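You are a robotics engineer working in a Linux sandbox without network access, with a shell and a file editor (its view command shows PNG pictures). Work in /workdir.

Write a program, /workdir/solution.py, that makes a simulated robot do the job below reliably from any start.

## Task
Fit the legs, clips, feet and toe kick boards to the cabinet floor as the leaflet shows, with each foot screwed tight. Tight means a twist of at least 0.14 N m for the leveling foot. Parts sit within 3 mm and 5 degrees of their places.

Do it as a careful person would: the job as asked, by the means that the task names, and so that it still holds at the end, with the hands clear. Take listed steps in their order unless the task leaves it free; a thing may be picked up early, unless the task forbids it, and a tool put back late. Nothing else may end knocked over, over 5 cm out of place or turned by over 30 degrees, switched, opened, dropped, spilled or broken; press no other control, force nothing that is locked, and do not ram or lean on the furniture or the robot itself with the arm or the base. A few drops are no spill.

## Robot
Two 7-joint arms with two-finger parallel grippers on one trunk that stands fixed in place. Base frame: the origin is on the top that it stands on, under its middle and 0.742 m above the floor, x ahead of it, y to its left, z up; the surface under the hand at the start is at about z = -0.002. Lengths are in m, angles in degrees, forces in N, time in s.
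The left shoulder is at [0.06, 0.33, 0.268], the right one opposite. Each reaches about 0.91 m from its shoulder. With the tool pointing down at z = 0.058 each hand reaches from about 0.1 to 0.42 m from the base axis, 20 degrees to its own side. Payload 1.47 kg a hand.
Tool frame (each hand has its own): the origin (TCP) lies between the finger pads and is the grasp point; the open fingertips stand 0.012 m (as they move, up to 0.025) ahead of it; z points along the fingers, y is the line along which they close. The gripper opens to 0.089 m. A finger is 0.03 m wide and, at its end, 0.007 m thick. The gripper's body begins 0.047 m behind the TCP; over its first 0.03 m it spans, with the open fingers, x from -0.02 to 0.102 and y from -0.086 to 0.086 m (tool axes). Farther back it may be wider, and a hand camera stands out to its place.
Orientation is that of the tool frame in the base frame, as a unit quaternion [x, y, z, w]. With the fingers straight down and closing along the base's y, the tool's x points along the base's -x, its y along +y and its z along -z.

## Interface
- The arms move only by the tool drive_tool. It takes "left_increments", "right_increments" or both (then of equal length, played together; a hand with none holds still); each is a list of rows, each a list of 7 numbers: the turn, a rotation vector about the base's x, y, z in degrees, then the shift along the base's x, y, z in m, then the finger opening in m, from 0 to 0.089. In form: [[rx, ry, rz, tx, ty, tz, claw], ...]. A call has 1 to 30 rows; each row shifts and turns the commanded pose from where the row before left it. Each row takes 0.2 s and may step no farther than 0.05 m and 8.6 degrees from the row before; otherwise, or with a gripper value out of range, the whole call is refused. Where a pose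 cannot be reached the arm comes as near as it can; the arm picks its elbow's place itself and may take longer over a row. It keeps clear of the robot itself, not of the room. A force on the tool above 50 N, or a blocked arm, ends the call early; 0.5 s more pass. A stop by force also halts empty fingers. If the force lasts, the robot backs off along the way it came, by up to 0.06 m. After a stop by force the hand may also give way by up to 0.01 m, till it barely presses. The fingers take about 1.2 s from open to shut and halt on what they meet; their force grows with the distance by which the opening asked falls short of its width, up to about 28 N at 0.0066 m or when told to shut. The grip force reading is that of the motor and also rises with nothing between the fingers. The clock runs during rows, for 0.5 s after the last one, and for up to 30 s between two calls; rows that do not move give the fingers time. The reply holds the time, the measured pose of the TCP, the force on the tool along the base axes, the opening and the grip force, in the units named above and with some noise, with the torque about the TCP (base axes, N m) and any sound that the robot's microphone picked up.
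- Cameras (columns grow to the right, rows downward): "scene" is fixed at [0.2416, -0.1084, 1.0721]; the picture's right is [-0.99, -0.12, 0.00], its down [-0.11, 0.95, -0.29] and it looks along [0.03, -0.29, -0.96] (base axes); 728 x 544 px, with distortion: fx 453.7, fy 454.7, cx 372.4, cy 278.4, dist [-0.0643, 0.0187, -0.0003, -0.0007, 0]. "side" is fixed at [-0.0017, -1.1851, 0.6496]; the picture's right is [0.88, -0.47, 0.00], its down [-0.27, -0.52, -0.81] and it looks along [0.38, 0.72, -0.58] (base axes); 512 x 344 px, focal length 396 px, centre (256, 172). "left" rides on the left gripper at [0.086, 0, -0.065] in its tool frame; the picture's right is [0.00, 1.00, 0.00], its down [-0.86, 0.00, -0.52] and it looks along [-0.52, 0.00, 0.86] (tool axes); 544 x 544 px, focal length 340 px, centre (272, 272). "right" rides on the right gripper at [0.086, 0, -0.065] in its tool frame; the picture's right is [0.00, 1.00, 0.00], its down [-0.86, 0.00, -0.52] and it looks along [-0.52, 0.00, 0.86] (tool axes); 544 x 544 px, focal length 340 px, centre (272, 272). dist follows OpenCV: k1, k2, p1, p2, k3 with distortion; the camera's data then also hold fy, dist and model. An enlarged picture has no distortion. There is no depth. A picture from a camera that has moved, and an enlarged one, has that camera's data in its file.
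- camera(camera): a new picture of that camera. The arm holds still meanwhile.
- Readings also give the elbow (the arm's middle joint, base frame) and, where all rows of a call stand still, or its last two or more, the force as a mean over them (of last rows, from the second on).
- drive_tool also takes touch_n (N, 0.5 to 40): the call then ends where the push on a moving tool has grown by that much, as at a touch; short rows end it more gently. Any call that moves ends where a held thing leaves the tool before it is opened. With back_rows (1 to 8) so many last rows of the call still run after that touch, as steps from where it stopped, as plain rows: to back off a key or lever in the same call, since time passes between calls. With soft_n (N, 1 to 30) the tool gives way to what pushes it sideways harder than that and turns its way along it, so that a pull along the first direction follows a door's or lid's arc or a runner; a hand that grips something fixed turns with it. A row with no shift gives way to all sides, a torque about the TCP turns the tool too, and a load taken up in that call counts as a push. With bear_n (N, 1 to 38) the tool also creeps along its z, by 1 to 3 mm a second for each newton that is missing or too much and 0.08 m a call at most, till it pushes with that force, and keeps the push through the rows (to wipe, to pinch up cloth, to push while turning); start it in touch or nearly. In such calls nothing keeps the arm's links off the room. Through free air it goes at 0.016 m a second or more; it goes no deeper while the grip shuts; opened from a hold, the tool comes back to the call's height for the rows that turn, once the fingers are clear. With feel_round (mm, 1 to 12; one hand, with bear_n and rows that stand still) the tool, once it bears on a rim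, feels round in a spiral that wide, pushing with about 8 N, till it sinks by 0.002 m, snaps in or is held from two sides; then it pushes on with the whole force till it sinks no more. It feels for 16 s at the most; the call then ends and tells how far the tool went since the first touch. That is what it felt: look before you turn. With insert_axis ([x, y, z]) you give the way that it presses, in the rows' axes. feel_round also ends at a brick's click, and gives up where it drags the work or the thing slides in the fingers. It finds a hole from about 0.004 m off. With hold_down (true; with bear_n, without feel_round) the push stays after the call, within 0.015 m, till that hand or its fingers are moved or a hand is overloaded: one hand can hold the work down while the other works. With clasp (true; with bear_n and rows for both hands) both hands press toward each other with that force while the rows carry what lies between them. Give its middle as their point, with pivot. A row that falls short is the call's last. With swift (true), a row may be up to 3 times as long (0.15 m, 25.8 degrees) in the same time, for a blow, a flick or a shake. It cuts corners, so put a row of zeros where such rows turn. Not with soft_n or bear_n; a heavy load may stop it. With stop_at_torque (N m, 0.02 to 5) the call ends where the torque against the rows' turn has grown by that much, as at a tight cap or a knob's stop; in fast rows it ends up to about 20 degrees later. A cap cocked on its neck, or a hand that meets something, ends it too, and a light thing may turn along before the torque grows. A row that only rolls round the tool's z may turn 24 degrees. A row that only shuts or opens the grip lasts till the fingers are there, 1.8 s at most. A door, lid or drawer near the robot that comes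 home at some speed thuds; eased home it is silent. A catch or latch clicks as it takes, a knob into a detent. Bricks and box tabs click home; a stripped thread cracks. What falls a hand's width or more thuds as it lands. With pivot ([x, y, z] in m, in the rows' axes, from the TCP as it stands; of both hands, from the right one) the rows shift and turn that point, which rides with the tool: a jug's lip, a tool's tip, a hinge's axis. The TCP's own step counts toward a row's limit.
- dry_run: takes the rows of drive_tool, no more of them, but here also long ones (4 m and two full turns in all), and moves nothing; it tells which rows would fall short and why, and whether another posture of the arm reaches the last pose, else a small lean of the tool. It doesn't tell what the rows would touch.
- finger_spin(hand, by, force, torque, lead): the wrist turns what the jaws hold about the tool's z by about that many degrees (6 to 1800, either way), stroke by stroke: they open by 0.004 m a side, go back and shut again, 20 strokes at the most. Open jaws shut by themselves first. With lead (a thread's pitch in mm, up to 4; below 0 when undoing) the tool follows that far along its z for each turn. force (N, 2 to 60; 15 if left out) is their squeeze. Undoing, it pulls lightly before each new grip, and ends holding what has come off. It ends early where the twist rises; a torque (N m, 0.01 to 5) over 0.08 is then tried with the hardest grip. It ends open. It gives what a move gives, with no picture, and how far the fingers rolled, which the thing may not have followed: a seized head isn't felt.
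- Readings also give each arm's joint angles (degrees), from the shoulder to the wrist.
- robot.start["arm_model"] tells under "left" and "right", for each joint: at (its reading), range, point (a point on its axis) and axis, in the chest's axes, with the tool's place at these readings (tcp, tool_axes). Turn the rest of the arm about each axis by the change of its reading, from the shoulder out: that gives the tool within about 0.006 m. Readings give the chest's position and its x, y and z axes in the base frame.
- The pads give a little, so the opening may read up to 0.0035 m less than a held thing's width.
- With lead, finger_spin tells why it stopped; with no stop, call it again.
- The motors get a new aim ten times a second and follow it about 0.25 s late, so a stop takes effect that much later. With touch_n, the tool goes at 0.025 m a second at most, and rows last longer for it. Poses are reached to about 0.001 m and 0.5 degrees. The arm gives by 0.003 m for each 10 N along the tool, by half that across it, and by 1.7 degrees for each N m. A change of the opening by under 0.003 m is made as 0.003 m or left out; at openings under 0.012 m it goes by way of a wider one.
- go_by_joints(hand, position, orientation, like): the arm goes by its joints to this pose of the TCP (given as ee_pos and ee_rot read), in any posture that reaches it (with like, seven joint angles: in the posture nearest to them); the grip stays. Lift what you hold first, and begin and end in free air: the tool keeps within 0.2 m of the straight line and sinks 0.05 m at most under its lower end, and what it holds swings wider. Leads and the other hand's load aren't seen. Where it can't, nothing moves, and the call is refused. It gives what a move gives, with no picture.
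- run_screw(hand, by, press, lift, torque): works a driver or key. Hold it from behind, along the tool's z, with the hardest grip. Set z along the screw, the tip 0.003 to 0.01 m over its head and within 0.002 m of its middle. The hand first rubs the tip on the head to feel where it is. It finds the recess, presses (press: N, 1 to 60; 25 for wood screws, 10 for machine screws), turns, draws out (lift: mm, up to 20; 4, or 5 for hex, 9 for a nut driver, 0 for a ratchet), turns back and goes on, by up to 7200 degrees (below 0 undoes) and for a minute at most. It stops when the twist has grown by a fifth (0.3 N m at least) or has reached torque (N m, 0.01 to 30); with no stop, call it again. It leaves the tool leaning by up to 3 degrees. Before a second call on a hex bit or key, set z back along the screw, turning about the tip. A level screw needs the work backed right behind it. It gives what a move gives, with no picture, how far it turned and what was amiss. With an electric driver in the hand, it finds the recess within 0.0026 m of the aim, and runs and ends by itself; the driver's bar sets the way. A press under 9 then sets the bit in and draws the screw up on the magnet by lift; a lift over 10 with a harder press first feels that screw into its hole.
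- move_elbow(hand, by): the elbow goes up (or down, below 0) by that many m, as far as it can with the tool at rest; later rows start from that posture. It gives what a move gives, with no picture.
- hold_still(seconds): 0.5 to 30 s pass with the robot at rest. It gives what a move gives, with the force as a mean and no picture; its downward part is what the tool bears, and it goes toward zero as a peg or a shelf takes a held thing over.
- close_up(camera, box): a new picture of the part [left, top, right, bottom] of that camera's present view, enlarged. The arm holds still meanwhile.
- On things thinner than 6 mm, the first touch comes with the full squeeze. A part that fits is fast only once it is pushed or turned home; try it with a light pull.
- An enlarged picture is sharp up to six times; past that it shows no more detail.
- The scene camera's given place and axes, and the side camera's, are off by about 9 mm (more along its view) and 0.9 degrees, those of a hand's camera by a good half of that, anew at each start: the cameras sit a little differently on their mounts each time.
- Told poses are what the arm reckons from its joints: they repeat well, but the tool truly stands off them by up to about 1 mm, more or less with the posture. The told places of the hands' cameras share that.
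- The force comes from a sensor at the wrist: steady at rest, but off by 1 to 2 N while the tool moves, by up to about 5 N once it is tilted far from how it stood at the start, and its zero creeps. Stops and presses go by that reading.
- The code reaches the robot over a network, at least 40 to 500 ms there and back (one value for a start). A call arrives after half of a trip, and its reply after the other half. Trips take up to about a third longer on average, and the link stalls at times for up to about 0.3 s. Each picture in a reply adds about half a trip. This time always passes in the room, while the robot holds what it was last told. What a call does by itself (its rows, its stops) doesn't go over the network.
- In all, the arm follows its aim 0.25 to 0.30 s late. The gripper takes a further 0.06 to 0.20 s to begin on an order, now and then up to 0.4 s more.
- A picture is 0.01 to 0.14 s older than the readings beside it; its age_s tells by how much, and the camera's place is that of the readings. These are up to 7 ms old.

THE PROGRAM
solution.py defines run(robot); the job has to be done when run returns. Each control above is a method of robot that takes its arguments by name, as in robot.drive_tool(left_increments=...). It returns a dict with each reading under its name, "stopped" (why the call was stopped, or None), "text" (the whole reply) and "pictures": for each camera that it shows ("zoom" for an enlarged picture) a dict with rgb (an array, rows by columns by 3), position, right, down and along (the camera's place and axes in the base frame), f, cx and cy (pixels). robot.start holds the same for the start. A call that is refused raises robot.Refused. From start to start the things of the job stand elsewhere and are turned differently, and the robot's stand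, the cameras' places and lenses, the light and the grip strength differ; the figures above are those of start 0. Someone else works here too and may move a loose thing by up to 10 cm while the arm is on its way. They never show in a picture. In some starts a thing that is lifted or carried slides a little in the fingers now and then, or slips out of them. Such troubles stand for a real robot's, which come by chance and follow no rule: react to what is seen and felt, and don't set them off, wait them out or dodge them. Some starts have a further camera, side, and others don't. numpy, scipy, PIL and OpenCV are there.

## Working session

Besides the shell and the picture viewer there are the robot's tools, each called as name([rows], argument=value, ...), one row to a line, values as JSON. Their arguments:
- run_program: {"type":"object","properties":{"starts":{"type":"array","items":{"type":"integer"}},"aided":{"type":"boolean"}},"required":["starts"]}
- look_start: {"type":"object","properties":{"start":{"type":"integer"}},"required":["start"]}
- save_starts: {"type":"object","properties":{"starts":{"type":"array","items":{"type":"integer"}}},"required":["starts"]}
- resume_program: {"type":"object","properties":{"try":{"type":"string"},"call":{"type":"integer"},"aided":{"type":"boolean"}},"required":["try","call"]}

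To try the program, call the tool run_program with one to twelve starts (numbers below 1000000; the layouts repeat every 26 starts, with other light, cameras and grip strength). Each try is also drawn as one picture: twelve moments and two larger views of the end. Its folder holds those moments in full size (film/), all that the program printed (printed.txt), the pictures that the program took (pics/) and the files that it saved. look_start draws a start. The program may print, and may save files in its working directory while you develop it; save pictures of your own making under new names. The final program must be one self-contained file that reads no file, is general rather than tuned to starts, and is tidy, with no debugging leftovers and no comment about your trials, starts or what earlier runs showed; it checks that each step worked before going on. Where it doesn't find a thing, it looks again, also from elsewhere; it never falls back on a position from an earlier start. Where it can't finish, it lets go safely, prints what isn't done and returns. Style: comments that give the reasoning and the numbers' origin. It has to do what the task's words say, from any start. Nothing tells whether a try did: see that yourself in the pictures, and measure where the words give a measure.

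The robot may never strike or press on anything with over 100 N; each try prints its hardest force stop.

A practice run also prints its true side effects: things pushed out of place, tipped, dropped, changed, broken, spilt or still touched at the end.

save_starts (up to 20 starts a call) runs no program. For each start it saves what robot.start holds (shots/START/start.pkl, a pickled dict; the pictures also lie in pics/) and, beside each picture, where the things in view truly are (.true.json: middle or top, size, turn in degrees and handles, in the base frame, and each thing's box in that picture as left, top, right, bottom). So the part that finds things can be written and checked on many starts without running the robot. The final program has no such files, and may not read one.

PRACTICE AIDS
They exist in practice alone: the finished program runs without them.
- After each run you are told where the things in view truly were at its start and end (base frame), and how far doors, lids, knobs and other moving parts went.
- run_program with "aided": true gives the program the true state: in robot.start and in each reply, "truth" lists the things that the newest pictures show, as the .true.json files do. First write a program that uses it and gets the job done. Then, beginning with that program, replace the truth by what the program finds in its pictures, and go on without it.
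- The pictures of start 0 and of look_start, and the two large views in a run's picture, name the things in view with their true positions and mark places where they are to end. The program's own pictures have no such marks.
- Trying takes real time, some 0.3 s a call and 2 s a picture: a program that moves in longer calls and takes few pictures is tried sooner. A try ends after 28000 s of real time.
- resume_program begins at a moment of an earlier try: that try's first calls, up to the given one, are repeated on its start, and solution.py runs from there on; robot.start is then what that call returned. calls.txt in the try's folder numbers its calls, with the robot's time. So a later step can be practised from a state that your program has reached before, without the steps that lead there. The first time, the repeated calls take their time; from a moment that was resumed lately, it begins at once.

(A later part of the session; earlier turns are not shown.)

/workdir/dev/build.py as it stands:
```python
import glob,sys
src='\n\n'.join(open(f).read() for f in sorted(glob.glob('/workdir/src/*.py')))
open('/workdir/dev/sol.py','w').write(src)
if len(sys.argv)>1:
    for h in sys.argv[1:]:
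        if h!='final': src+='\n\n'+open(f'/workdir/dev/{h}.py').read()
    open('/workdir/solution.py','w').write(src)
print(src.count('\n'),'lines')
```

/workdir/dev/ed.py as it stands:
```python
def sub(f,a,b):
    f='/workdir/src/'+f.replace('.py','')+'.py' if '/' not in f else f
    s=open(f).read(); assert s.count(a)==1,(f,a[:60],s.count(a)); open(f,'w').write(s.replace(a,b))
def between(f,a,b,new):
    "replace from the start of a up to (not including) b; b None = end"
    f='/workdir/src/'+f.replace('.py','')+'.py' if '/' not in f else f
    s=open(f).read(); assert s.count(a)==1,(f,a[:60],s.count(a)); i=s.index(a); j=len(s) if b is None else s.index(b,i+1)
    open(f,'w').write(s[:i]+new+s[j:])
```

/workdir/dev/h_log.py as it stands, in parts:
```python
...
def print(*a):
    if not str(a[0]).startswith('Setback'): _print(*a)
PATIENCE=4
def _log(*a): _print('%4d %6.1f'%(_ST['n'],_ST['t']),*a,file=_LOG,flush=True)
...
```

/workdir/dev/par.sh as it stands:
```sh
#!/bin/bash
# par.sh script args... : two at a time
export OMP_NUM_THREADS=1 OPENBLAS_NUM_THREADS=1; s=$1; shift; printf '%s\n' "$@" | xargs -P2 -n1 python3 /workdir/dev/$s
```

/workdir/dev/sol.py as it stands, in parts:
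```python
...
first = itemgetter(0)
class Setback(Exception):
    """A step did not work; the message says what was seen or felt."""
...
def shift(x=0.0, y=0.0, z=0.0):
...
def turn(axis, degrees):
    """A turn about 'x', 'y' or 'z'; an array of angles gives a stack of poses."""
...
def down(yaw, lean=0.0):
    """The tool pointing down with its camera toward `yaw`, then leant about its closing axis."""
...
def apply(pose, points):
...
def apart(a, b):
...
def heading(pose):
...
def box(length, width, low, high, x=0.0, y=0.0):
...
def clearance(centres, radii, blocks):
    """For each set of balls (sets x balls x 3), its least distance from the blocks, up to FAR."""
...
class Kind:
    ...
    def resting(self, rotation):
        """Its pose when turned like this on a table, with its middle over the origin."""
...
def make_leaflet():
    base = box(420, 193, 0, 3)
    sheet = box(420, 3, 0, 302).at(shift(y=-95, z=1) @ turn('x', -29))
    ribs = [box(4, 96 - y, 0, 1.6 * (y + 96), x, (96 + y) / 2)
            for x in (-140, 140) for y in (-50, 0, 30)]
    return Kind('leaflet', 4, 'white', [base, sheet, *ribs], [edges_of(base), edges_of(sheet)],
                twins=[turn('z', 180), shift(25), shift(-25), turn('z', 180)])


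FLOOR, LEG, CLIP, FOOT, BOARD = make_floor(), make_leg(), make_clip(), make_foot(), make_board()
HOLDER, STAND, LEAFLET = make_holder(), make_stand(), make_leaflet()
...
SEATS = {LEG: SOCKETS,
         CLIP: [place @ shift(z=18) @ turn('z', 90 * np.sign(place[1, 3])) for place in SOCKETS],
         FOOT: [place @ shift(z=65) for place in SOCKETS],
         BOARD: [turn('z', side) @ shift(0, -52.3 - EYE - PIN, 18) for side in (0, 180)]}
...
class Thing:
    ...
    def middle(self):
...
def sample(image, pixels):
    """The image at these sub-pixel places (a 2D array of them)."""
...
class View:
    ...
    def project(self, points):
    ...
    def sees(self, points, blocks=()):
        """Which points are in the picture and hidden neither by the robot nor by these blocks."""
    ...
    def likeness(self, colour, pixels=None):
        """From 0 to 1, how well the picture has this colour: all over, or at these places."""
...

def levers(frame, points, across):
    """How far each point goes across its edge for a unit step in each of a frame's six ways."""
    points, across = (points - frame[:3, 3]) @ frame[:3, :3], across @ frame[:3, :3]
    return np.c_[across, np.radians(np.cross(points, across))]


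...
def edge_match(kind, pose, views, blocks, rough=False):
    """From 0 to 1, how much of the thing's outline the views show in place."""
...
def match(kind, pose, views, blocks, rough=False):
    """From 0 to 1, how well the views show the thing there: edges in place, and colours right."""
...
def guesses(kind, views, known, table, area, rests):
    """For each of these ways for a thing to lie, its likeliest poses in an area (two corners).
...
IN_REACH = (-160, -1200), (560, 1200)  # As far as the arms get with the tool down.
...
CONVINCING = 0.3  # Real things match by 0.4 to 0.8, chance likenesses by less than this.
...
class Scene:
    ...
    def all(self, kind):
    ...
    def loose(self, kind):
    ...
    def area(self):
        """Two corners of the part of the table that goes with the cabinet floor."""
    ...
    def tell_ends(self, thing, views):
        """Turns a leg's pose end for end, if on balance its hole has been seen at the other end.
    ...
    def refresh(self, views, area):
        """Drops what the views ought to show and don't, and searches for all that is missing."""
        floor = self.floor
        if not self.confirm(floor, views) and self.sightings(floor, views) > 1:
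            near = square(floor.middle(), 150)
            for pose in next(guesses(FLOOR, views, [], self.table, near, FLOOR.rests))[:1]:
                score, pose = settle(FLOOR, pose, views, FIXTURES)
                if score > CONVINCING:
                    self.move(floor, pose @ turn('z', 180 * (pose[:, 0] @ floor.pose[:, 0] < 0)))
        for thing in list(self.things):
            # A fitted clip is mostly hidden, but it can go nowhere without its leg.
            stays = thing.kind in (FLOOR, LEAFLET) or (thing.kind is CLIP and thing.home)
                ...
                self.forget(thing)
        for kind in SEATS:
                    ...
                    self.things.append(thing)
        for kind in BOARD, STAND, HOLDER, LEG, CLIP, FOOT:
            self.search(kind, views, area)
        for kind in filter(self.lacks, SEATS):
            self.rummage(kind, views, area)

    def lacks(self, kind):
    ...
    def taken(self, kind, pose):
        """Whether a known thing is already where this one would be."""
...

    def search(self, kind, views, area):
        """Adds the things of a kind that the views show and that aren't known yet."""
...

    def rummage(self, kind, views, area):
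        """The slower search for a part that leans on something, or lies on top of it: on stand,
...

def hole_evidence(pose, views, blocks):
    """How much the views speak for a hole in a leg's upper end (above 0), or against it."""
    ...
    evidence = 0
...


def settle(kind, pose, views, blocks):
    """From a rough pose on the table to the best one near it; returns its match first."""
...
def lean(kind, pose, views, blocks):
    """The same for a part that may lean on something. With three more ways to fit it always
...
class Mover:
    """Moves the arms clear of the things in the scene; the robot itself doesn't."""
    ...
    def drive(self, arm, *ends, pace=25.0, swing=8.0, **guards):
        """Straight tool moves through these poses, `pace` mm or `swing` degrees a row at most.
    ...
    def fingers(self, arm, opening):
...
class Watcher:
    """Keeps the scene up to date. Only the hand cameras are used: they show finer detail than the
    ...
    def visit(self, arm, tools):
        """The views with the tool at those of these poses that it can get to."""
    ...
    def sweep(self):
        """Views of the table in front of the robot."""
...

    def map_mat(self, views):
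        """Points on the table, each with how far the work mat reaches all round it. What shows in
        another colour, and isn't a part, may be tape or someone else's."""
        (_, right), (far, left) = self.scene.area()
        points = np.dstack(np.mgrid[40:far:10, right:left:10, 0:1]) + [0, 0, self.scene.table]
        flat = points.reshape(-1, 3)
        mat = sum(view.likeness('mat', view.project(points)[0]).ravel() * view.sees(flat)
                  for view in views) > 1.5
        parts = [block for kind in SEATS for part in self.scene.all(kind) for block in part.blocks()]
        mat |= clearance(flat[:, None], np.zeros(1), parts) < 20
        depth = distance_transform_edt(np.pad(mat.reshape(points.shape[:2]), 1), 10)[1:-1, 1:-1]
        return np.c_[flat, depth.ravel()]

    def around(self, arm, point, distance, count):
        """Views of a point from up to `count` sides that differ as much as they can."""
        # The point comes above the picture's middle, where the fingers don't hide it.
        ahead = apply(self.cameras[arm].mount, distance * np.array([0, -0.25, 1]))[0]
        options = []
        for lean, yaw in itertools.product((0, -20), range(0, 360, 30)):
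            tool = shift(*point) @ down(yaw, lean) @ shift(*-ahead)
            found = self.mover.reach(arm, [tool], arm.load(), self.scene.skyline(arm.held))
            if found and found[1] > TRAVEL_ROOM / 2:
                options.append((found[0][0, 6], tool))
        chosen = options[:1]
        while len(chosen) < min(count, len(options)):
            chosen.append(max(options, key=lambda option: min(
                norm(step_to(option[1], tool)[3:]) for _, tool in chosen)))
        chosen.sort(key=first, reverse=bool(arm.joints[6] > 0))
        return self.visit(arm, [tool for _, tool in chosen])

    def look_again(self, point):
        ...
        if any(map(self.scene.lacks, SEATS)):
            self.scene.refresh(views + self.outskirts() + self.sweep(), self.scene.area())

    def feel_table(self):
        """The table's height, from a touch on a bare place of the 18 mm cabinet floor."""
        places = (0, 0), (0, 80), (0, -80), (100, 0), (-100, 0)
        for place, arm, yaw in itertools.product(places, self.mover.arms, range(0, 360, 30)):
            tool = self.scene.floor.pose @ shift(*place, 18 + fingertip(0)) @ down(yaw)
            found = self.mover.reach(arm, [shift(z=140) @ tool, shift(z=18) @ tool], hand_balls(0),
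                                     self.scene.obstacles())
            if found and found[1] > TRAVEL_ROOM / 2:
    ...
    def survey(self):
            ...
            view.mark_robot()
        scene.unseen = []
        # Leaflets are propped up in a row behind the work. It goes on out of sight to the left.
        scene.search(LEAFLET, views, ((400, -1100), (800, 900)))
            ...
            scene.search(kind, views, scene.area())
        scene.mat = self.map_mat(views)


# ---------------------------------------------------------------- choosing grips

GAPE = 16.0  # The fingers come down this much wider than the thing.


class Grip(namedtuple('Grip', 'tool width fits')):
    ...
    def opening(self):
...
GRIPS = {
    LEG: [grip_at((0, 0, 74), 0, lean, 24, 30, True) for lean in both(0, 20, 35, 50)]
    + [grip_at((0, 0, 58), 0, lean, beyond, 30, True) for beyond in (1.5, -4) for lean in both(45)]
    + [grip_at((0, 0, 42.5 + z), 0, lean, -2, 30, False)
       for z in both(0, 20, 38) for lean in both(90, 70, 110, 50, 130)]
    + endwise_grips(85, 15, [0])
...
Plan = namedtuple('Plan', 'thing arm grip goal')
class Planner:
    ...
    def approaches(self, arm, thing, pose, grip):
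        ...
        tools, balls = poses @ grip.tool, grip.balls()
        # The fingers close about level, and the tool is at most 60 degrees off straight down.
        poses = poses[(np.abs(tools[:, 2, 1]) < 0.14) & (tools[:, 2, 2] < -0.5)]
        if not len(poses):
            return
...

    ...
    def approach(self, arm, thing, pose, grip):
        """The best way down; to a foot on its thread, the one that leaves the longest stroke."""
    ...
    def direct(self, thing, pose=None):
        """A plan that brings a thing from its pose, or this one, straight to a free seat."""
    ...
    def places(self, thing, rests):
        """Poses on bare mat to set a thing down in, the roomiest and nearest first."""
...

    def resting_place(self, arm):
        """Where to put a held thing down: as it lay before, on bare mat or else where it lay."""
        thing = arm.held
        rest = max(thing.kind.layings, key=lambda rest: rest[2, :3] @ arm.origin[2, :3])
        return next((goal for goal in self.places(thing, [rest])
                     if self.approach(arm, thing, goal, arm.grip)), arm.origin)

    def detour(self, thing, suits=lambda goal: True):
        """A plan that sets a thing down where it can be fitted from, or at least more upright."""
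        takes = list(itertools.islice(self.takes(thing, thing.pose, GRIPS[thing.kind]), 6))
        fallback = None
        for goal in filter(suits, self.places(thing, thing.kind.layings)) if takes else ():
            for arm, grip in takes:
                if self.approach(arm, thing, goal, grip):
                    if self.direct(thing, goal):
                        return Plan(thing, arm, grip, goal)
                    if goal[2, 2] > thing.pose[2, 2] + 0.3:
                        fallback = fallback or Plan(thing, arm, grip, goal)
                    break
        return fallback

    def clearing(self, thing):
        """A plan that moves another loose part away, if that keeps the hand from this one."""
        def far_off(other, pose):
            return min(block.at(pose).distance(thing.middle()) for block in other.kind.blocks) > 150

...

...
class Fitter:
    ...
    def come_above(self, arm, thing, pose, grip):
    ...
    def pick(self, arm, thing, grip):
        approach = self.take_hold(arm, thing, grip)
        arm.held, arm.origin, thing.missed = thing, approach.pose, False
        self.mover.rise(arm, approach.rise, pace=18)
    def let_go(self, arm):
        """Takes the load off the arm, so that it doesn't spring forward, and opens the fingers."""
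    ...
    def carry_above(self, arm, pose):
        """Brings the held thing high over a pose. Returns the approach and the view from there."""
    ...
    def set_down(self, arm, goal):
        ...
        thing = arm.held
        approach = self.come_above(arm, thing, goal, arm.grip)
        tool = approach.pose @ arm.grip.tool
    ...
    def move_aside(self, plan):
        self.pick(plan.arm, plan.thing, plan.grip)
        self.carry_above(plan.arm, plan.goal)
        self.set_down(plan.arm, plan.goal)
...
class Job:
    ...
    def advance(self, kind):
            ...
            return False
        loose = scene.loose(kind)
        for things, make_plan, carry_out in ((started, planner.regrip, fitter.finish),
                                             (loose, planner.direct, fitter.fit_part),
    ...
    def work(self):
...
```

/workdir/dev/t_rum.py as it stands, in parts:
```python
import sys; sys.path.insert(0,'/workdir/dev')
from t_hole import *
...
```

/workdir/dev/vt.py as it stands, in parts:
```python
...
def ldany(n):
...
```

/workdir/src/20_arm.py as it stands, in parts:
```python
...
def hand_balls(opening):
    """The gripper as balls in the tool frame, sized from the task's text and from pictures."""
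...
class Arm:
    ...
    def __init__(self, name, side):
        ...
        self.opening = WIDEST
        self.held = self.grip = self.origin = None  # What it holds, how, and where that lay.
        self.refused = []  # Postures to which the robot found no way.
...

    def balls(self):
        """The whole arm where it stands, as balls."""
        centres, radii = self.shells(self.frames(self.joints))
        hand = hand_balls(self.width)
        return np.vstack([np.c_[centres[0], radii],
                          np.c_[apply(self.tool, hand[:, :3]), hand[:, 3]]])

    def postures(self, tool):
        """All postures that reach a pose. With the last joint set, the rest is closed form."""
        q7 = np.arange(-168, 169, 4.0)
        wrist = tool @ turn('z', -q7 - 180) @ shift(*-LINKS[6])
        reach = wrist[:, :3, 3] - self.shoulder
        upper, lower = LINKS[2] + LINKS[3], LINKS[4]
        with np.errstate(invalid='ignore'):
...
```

```bash
cd /workdir && cat > /tmp/e.py <<'E'
from ed import *
between('45_scene','    def search(self','def hole_evidence','''    def lying(self, kind, views, area):
        """The likeliest poses, each after its match, for a thing that lies on the table."""
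        blocks = self.blocks()
        for poses in guesses(kind, views, self.things, self.table, area, kind.rests):
            poses = [pose for pose in poses if not self.taken(kind, pose)][:15]
            poses[1:] = sorted(poses[1:], key=lambda pose: -match(kind, pose, views, blocks, True))
            for pose in poses[:self.lacks(kind) + 2]:
                best = settle(kind, pose, views, blocks)
                for twin in kind.twins if best[0] > CONVINCING / 2 else ():
                    if apply(best[1] @ twin, kind.skin)[:, 2].min() > self.table - 5:
                        best = max(best, settle(kind, best[1] @ twin, views, blocks), key=first)
                yield best

    def leaning(self, kind, views, area):
        """The same for a part that leans on something or lies on top of it: on stand, cabinet
        floor or holder (17 to 26 mm high), or on a socket."""
        rests = [shift(z=level) @ rest for level in (0, 21, 39) for rest in kind.leanings]
        blocks = self.blocks()
        poses = [pose for each in guesses(kind, views, self.things, self.table, area, rests)
                 for pose in each[:3] if not self.taken(kind, pose)]
        poses.sort(key=lambda pose: -match(kind, pose, views, blocks, rough=True))
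        return [lean(kind, pose, views, blocks) for pose in poses[:8]]

    def search(self, kind, views, area, fallen=False):
        """Adds the things of a kind that the views show and that aren't known yet."""
        lacking = None
        while self.lacks(kind) not in (0, lacking):  # Clear finds may crowd out faint ones.
            lacking, found = self.lacks(kind), list(self.lying(kind, views, area))
            found += self.leaning(kind, views, area) if fallen else []
            for score, pose in sorted(found, key=first, reverse=True):
                if score > CONVINCING and self.lacks(kind) and not self.taken(kind, pose):
                    self.things.append(Thing(kind, pose))
                    self.tell_ends(self.things[-1], views)


''')
sub('45_scene','''            self.search(kind, views, area)
        for kind in filter(self.lacks, SEATS):
            self.rummage(kind, views, area)
''','''            self.search(kind, views, area, fallen=kind in SEATS)
''')
between('60_looking','    def map_mat','    def around','''    def map_mat(self, views):
        """Points on the table, each with how far the work mat reaches all round it. What shows in
        another colour, and isn't a part, may be tape or someone else's."""
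        (_, right), (far, left) = self.scene.area()
        grid = np.dstack(np.mgrid[40:far:10, right:left:10, 0:1]) + [0, 0, self.scene.table]
        points = grid.reshape(-1, 3)
        parts = [block for kind in SEATS for part in self.scene.all(kind) for block in part.blocks()]
        mat = bare(points, views) | (clearance(points[:, None], np.zeros(1), parts) < 20)
        depth = distance_transform_edt(np.pad(mat.reshape(grid.shape[:2]), 1), 10)[1:-1, 1:-1]
        return np.c_[points, depth.ravel()]

    def find_leaflets(self, views):
        """Leaflets are propped up in a row behind the work. Wherever in that row neither a leaflet
        nor the bare mat was seen, there may be one more."""
        scene = self.scene
        scene.unseen = []
        scene.search(LEAFLET, views, ((400, -1100), (800, 900)))
        row = sorted(leaflet.pose[1::-1, 3].tolist() for leaflet in scene.all(LEAFLET))
        for y in range(-1200, 1201, 60):
            x = np.interp(y, *np.transpose(row)) if row else IN_REACH[1][0]
            if (all(abs(y - at) > 250 for at, _ in row) and bare(
                    np.linspace((x - 80, y, 0), (x + 80, y, 0), 9), views).mean() < 0.3):
                scene.unseen.append(box(240, 90, 0, 275, x, y))

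    def facing(self, arm, point, distance, yaw, lean):
        """The tool's pose that brings a point above the picture's middle, clear of the fingers."""
        ahead = apply(self.cameras[arm].mount, distance * np.array([0, -0.25, 1]))[0]
        return shift(*point) @ down(yaw, lean) @ shift(*-ahead)

''')
between('60_looking',"        # The point comes above","        options = []",'')
sub('60_looking','''            tool = shift(*point) @ down(yaw, lean) @ shift(*-ahead)
''','''            tool = self.facing(arm, point, distance, yaw, lean)
''')
sub('60_looking','''self.sweep(), self.scene.area())
''','''self.sweep(), self.scene.area())
        for leg in self.scene.loose(LEG):
            # The hole of a leg that has fallen shows only from beyond its end.
            yaw = np.degrees(np.arctan2(leg.pose[1, 2], leg.pose[0, 2]))
            for side, arm in itertools.product((0, 180, 40, 140, 220, 320), self.mover.arms):
                if leg.sure < 1 and leg.pose[2, 2] < 0.9:
                    tool = self.facing(arm, leg.middle(), 280, yaw + side, -22)
                    self.scene.tell_ends(leg, self.visit(arm, [tool]))
''')
between('60_looking','''        scene.unseen = []
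        # Leaflets are propped''','        for kind in BOARD, STAND','        self.find_leaflets(views)\n')
sub('40_vision','''def levers(''','''def bare(points, views):
    """At which of these points two or more views show the mat."""
    return sum(view.likeness('mat', view.project(points[None])[0])[0] * view.sees(points)
               for view in views) > 1.5


def levers(''')
between('70_grips','        # The fingers close about level','        if not len(poses)','''        # The fingers close within 25 degrees of level, and point within 60 of straight down.
        poses = poses[(np.abs(tools[:, 2, 1]) < 0.42) & (tools[:, 2, 2] < -0.5)]
        poses = np.array([pose for pose in poses if grip.passes(thing.kind, pose)])
''')
sub('70_grips','''    def balls(self):
        return np.vstack([hand_balls(self.width), hand_balls(self.opening())])
''','''    def balls(self):
        return np.vstack([hand_balls(self.width), hand_balls(self.opening())])

    def passes(self, kind, pose):
        """Whether the open fingers come down past a thing. If they close level, they always do;
        a round thing always has a side for that."""
        slant = abs(pose[2] @ self.tool[:, 1])
        if slant < 0.14 or kind is FOOT:
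            return slant < 0.14
        balls = hand_balls(self.opening())
        way = apply(pose @ self.tool, balls[:, :3]) + np.arange(0, 40, 5)[:, None, None] * [0, 0, 1]
        return clearance(way, balls[:, 3], Thing(kind, pose).blocks()).min() > 1
''')
between('70_grips','    def resting_place','    def detour','''    def resting_place(self, arm):
        """Where to put a held thing down: on bare mat, in any way that it can lie or else just as
        it hangs now."""
        thing, hanging = arm.held, shift(*-arm.held.pose[:3, 3]) @ arm.held.pose
        for goal in self.places(thing, [*thing.kind.layings, thing.kind.resting(hanging)]):
            if self.approach(arm, thing, HOVER @ goal, arm.grip):
                return goal
        raise Setback(f'there is no place to put a {thing.kind.name} down')

''')
sub('70_grips','GAPE = 16.0  # The fingers come down this much wider than the thing.\n','''GAPE = 16.0  # The fingers come down this much wider than the thing.
HOVER = shift(z=8)  # From this high over the table, a thing is set down by feel.
''')
between('80_fitting','        approach = self.come_above(arm, thing, goal, arm.grip)','    def aim','''        approach = self.come_above(arm, thing, HOVER @ goal, arm.grip)
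        tool = approach.pose @ arm.grip.tool
        if not self.mover.drive(arm, tool, pace=5, touch_n=4):
            self.mover.drive(arm, shift(z=-4) @ inv(HOVER) @ tool, pace=1.5, touch_n=2.5)
        thing.pose = inv(HOVER) @ approach.pose
        self.let_go(arm)
        self.mover.drive(arm, shift(z=approach.rise) @ tool)

''')
sub('80_fitting','self.carry_above(plan.arm, plan.goal)','self.carry_above(plan.arm, HOVER @ plan.goal)')
sub('80_fitting','arm.held, arm.origin, thing.missed = thing, approach.pose, False','arm.held, thing.missed = thing, False')
sub('20_arm','self.held = self.grip = self.origin = None  # What it holds, how, and where that lay.','self.held = self.grip = None  # What it holds, and how.')
E
PYTHONPATH=dev python3 /tmp/e.py; python3 dev/build.py; cat > dev/t_leaf.py <<'E'
import sys; sys.path.insert(0,'/workdir/dev')
from t_plan import *
views,S=ldany(sys.argv[1].replace('_','_start')); S.things=[S.floor]; W=Watcher(S,Mover(Rb,S)); W.find_leaflets(views)
print(sys.argv[1],[(*t.pose[:2,3].astype(int).tolist(),int(heading(t.pose))) for t in S.all(LEAFLET)],[int(b.pose[1,3]) for b in S.unseen])
E
dev/par.sh t_leaf.py 036_113 036_110 036_115 035_123 036_107 036_154;  dev/par.sh t_rum.py 036_105:116-129 035_105:229-241 035_105:246-259; dev/par.sh t_plan.py 1 13 19 23 21 036_start110 036_start115 036_start154 035_start123 036_start121
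```

```text
2082 lines
036_113 [(591, 241, 90), (607, -209, -84)] [-1200, -1140, -1080, -1020, -960, -900, -840, -780, -720, -660, -600, -540, -480, 540, 600, 660, 720, 780, 840, 900, 960, 1020, 1080, 1140, 1200]
036_110 [(549, 342, -84), (632, -574, -84)] [-1200, -1140, -1080, -1020, -960, -900, -840, -300, -240, -180, -120, -60, 0, 60, 600, 660, 720, 780, 840, 900, 960, 1020, 1080, 1140, 1200]
036_115 [(566, 195, 95), (526, 654, -84), (607, -277, -83)] [-1200, -1140, -1080, -1020, -960, -900, -840, -780, -720, -660, -600, -540, 960, 1020, 1080, 1140, 1200]
035_123 [(588, 32, -95), (505, -872, -92), (649, 498, 84), (539, -426, 84)] [-1200, -1140, 780, 840, 900, 960, 1020, 1080, 1140, 1200]
036_154 [(562, -229, 84), (533, -680, -93), (614, 226, -96), (667, 659, -94)] [-1200, -1140, -1080, -1020, -960, 960, 1020, 1080, 1140, 1200]
036_107 [(588, 1, 92), (568, 461, -87), (631, -478, -84)] [-1200, -1140, -1080, -1020, -960, -900, -840, -780, 720, 780, 840, 900, 960, 1020, 1080, 1140, 1200]
035_105:229-241 5 1s gone [] new [] lacks []
035_105:246-259 5 1s gone [] new [] lacks []
036_105:116-129 4 7s gone [] new ['leg [ 328. -294.   27.] t90 m0.58 sure2.1 true-est [ 0. -0.  0.] t90'] lacks []
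1 19s  up [76] of 15
13 24s  up [] of 15
19 26s  up [39] of 15
23 22s  up [44, 43] of 15
036_start110 21s  up [33] of 15
21 44s  up [56, 39] of 16
036_start115 24s  up [33] of 15
035_start123 18s  up [33, 111, 65, 32] of 16
036_start154 42s  up [56, 34] of 15
036_start121 18s  up [68, 55] of 14
```

```bash
cd /workdir && python3 - <<'E'
import sys; sys.path.insert(0,'/workdir/dev')
from vt import *
views,S=ldany('036_start110'); S.unseen=[]
L=S.all(LEAFLET); S.things=[S.floor]+L
for poses in guesses(LEAFLET,views,S.things,S.table,((400,-1100),(800,900)),LEAFLET.rests):
    for i,p in enumerate(poses):
        if abs(p[1,3]+116)<70 and i<20:
            s,q=settle(LEAFLET,p,views,S.blocks()); print(i,p[:2,3],round(heading(p)),'rough %.2f'%match(LEAFLET,p,views,S.blocks(),True),S.taken(LEAFLET,p),'%.2f'%s,'%.2f'%edge_match(LEAFLET,q,views,S.blocks()),q[:2,3],round(heading(q)),S.taken(LEAFLET,q))
print(match(LEAFLET,shift(587,-116,S.table)@turn('z',95),views,S.blocks()),edge_match(LEAFLET,shift(587,-116,S.table)@turn('z',95),views,S.blocks()))
G=np.dstack(np.mgrid[900:-300:-2,1100:-1300:-2,0:1])+[0,0,S.table]; P=G.reshape(-1,3); A=[]
for v in views[:16]:
    s=v.sees(P).reshape(G.shape[:2]); im=np.float32(sample(v.rgb,v.project(G)[0])); im[~s]=np.nan; A.append(im)
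cv2.imwrite('v/a.jpg',np.nan_to_num(np.nanmedian(A,0))[...,::-1])
E
```

```text
0 [ 590.91 -153.09] -85 rough 0.33 False 0.28 0.55 [ 592.18 -155.44] -85 True
19 [ 415.27 -107.27] 88 rough 0.06 False 0.03 0.15 [ 420.74 -108.16] 86 False
0.3894189440646926 0.6406110908315933Traceback (most recent call last):
  File "<stdin>", line 12, in <module>
  File "/workdir/dev/sol.py", line 605, in sees
    seen &= depths < sample(self.robot_depth, pixels[None].round())[0]
                     ~~~~~~^^^^^^^^^^^^^^^^^^^^^^^^^^^^^^^^^^^^^^^^
  File "/workdir/dev/sol.py", line 539, in sample
    return cv2.remap(image, np.float32(pixels), None, cv2.INTER_LINEAR,
           ~~~~~~~~~^^^^^^^^^^^^^^^^^^^^^^^^^^^^^^^^^^^^^^^^^^^^^^^^^^^
                     borderMode=cv2.BORDER_REPLICATE)
                     ^^^^^^^^^^^^^^^^^^^^^^^^^^^^^^^^
cv2.error: OpenCV(4.12.0) /io/opencv/modules/imgproc/src/imgwarp.cpp:1713: error: (-215:Assertion failed) dst.cols < SHRT_MAX && dst.rows < SHRT_MAX && src.cols < SHRT_MAX && src.rows < SHRT_MAX in function 'remap'
```

View /workdir/v/a.jpg

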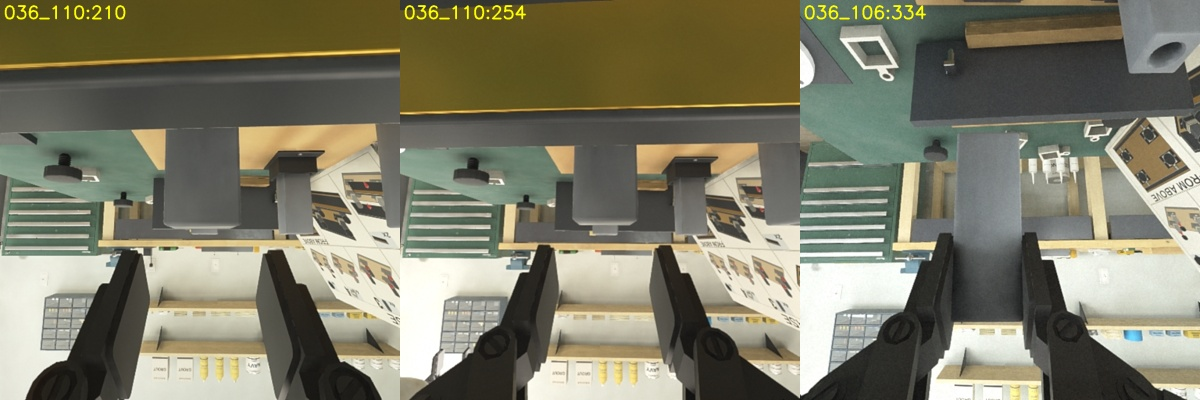

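```bash
cd /workdir && cat > /tmp/e.py <<'E'
from ed import *
sub('30_parts',"twins=[turn('z', 180), shift(25), shift(-25), turn('z', 180)])","twins=[turn('z', a) @ shift(x) for a in (180, 0) for x in (0, 35, -35)])")
E
PYTHONPATH=dev python3 /tmp/e.py; python3 dev/build.py; dev/par.sh t_leaf.py 036_113 036_110 | cut -c1-100; python3 - <<'E'
import sys; sys.path.insert(0,'/workdir/dev')
from vt import *
views,S=ldany('036_start115')
G=np.dstack(np.mgrid[900:-300:-2.5,1100:-1300:-2.5,0:1])+[0,0,S.table]; P=G.reshape(-1,3); A=[]
for v in views[:16]:
    s=np.concatenate([v.sees(p) for p in np.array_split(P,20)]).reshape(G.shape[:2]); im=np.float32(sample(v.rgb,v.project(G)[0])); im[~s]=np.nan; A.append(im)
cv2.imwrite('v/a.jpg',np.nan_to_num(np.nanmedian(A,0))[...,::-1])
E
```

```text
2082 lines
036_113 [(591, 241, 90), (607, -209, -84)] [-1200, -1140, -1080, -1020, -960, -900, -840, -780, -720
036_110 [(549, 342, -84), (632, -574, -84), (588, -115, 95)] [-1200, -1140, -1080, -1020, -960, -900<stdin>:7: RuntimeWarning: All-NaN slice encountered
[ WARN:0@3.206] global loadsave.cpp:1063 imwrite_ Unsupported depth image for selected encoder is fallbacked to CV_8U.
```

View /workdir/v/a.jpg

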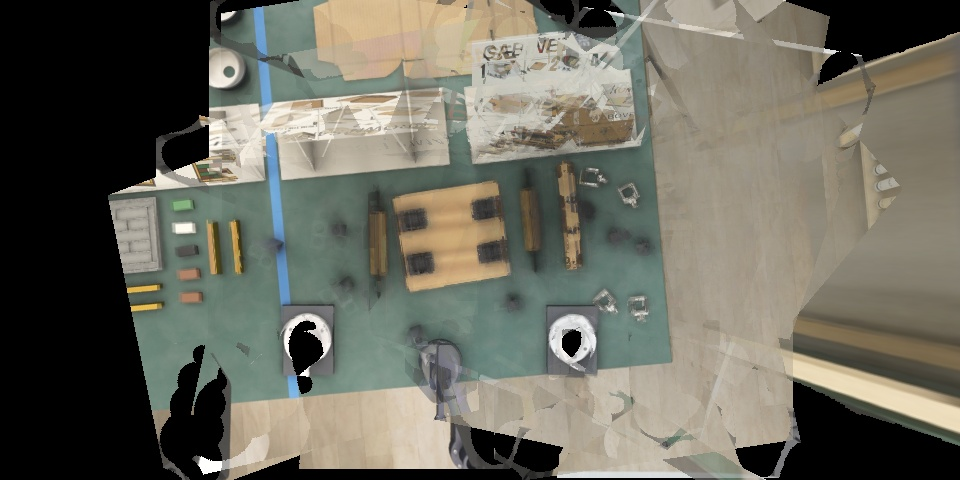

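```bash
cd /workdir && cat > /tmp/e.py <<'E'
from ed import *
between('60_looking','    def find_leaflets','    def facing','''    def gaps_in_row(self, views):
        """Leaflets are propped up in a row behind the work, from the table's right end on. Wherever
        in that row neither a leaflet nor the bare mat was seen, there may be one more."""
        row = sorted(leaflet.pose[1::-1, 3].tolist() for leaflet in self.scene.all(LEAFLET))
        right = self.scene.mat[self.scene.mat[:, 3] > 10, 1].min()
        for y in np.arange(right + 120, IN_REACH[1][1], 60):
            x = np.interp(y, *np.transpose(row)) if row else IN_REACH[1][0]
            strip = np.linspace((x - 80, y, 0), (x + 80, y, 0), 9)
            if all(abs(y - at) > 250 for at, _ in row) and bare(strip, views).mean() < 0.3:
                yield box(240, 90, 0, 275, x, y)

''')
sub('60_looking','        self.find_leaflets(views)\n','''        scene.unseen = []
        scene.search(LEAFLET, views, ((400, -1100), (800, 900)))
''')
sub('60_looking','''        scene.mat = self.map_mat(views)
''','''        scene.mat = self.map_mat(views)
        scene.unseen = list(self.gaps_in_row(views))
''')
sub('/workdir/dev/t_leaf.py','W.find_leaflets(views)','S.search(LEAFLET,views,((400,-1100),(800,900))); S.mat=W.map_mat(views); S.unseen=list(W.gaps_in_row(views))')
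E
PYTHONPATH=dev python3 /tmp/e.py; python3 dev/build.py h_log h_drop; dev/par.sh t_leaf.py 036_113 036_115; for a in "105 484 -314" "154 268 -257" "116 489 -427" "121 462 -521" "115 145 -487"; do set -- $a; echo "-- $1"; python3 dev/t_stuck.py 036_start$1 $2 $3 | sed -n '1,2p;7,$p' | cut -c1-130; done
```

```text
2186 lines
036_115 [(566, 195, 95), (607, -277, -83)] [461, 521, 581, 641, 701, 761, 821, 881, 941, 1001, 1061, 1121, 1181]
036_113 [(591, 241, 90), (607, -209, -84)] [542, 602, 662, 722, 782, 842, 902, 962, 1022, 1082, 1142]
-- 105
g11 spin 180 col 48.0 blocks 8.7 leaflet [  8.7 -99. ] fits False w 30 [-26.42   0.    42.5 ] [ 1. -0. -0.]
g12 spin 0 col 48.0 blocks 8.7 leaflet [  8.7 -99. ] fits False w 30 [26.42  0.   42.5 ] [-1. -0. -0.]
[('right', [11]), ('right', [12]), ('right', [13]), ('right', [14]), ('right', [21]), ('right', [22]), ('right', [24]), ('right', 
direct 0s None
detour 15s None
towing 1s ('leg', 'right', array([ 489.43, -272.7 ,    8.93]), array([ 1., -0.,  0.]))
clearing 0s ('board', 'right', array([290.  ,  63.35,  -6.07]), array([0., 0., 1.]))
-- 154
g81 spin 0 col 48.0 blocks 45.7 leg [45.  26.5] fits True w 12 [-100.     -0.     85.59] [ 0.  0. -1.]
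g79 spin 0 col 48.0 blocks 49.1 board stand [45.  23.7] fits True w 12 [99.71 -0.   85.51] [ 0.5   0.   -0.87]
[('right', [0]), ('left', [0]), ('right', [1]), ('left', [1]), ('right', [2]), ('left', [2]), ('right', [3]), ('right', [4]), ('ri
direct 0s ('board', 'right', array([   0. , -101.3,   18. ]), array([0., 0., 1.]))
detour 0s ('board', 'right', array([335.13, -42.49,  -6.27]), array([0., 0., 1.]))
towing 0s ('board', 'right', array([ 296.8 , -207.04,   -1.27]), array([-0.,  0.,  1.]))
clearing 0s None
-- 116
g57 spin 300 col 48.0 blocks -7.7 leaflet [ -7.7 -99. ] fits False w 35 [-15.5  -15.47  17.5 ] [ 0.64  0.77 -0.  ]
g51 spin 300 col 48.0 blocks -7.7 leaflet [ -7.7 -99. ] fits False w 35 [-15.5  -15.47  17.5 ] [ 0.64  0.77 -0.  ]
[]
direct 0s None
detour 0s None
towing 22s ('foot', 'right', array([ 471.11, -367.59,   20.13]), array([-1., -0., -0.]))
clearing 23s ('board', 'right', array([  90.  , -801.5 ,   -1.77]), array([0., 0., 1.]))
-- 121
g6 spin 180 col 48.0 blocks -6.7 leaflet [ -6.7 -99. ] fits False w 43.8 [14.59  0.   40.82] [-0.78 -0.   -0.63]
g5 spin 0 col 48.0 blocks -6.7 leaflet [ -6.7 -99. ] fits False w 43.8 [-14.59   0.    40.82] [ 0.78 -0.   -0.63]
[]
direct 0s None
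detour 0s None
towing 7s ('foot', 'right', array([ 446.81, -481.07,   -3.88]), array([-0.78,  0.  ,  0.63]))
clearing 8s ('board', 'right', array([  90.  , -815.29,   -7.67]), array([0., 0., 1.]))
-- 115
g156 spin 0 col 48.0 blocks 19.0 foot [ 19. -99.] fits False w 14 [-8.43 28.16  7.  ] [ 0.34 -0.94 -0.  ]
g160 spin 0 col 48.0 blocks 19.0 cabinet floor [ 19. -99.] fits False w 14 [-8.43 28.16  7.  ] [ 0.34 -0.94  0.  ]
[('right', [156]), ('right', [160]), ('right', [162])]
direct 0s None
detour 5s None
towing 1s ('clip', 'right', array([ 169.11, -493.22,   11.13]), array([ 0.,  1., -0.]))
clearing 1s ('foot', 'right', array([ 409.94, -488.11,   -8.97]), array([0., 0., 1.]))
```

```bash
cd /workdir && cat > /tmp/e.py <<'E'
from ed import *
between('70_grips','    def detour','    def clearing','''    def detour(self, thing, suits=lambda goal: True):
        """A plan that sets a thing down where it can be fitted from; failing that, more upright;
        failing that, in a roomy place that allows other grips."""
        takes = list(itertools.islice(self.takes(thing, thing.pose, GRIPS[thing.kind]), 6))
        fallback = None
        for goal in filter(suits, self.places(thing, thing.kind.layings)) if takes else ():
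            for arm, grip in takes:
                if self.approach(arm, thing, goal, grip):
                    if self.direct(thing, goal):
                        return Plan(thing, arm, grip, goal)
                    gain = goal[2, 2] - thing.pose[2, 2]  # The most upright ways come first.
                    if gain > 0.3 or (gain > -0.3 and apart(goal, thing.pose) > 100):
                        fallback = fallback or Plan(thing, arm, grip, goal)
                    break
        return fallback

''')
sub('90_job','''        loose = scene.loose(kind)
''','''        loose = [thing for thing in scene.loose(kind) if len(thing.tries) < 2 * PATIENCE]
''')
E
PYTHONPATH=dev python3 /tmp/e.py; sed -i 's/^PATIENCE=4/PATIENCE=5/' dev/h_log.py; python3 dev/build.py h_log h_drop;for a in "105 484 -314" "115 145 -487"; do set -- $a; python3 dev/t_stuck.py 036_start$1 $2 $3 | grep detour; done
```

```text
2188 lines
detour 15s ('leg', 'right', array([317.5 ,  20.6 ,   8.93]), array([-1.,  0.,  0.]))
detour 5s ('clip', 'right', array([ 409.65, -481.11,   11.13]), array([0., 1., 0.]))
```

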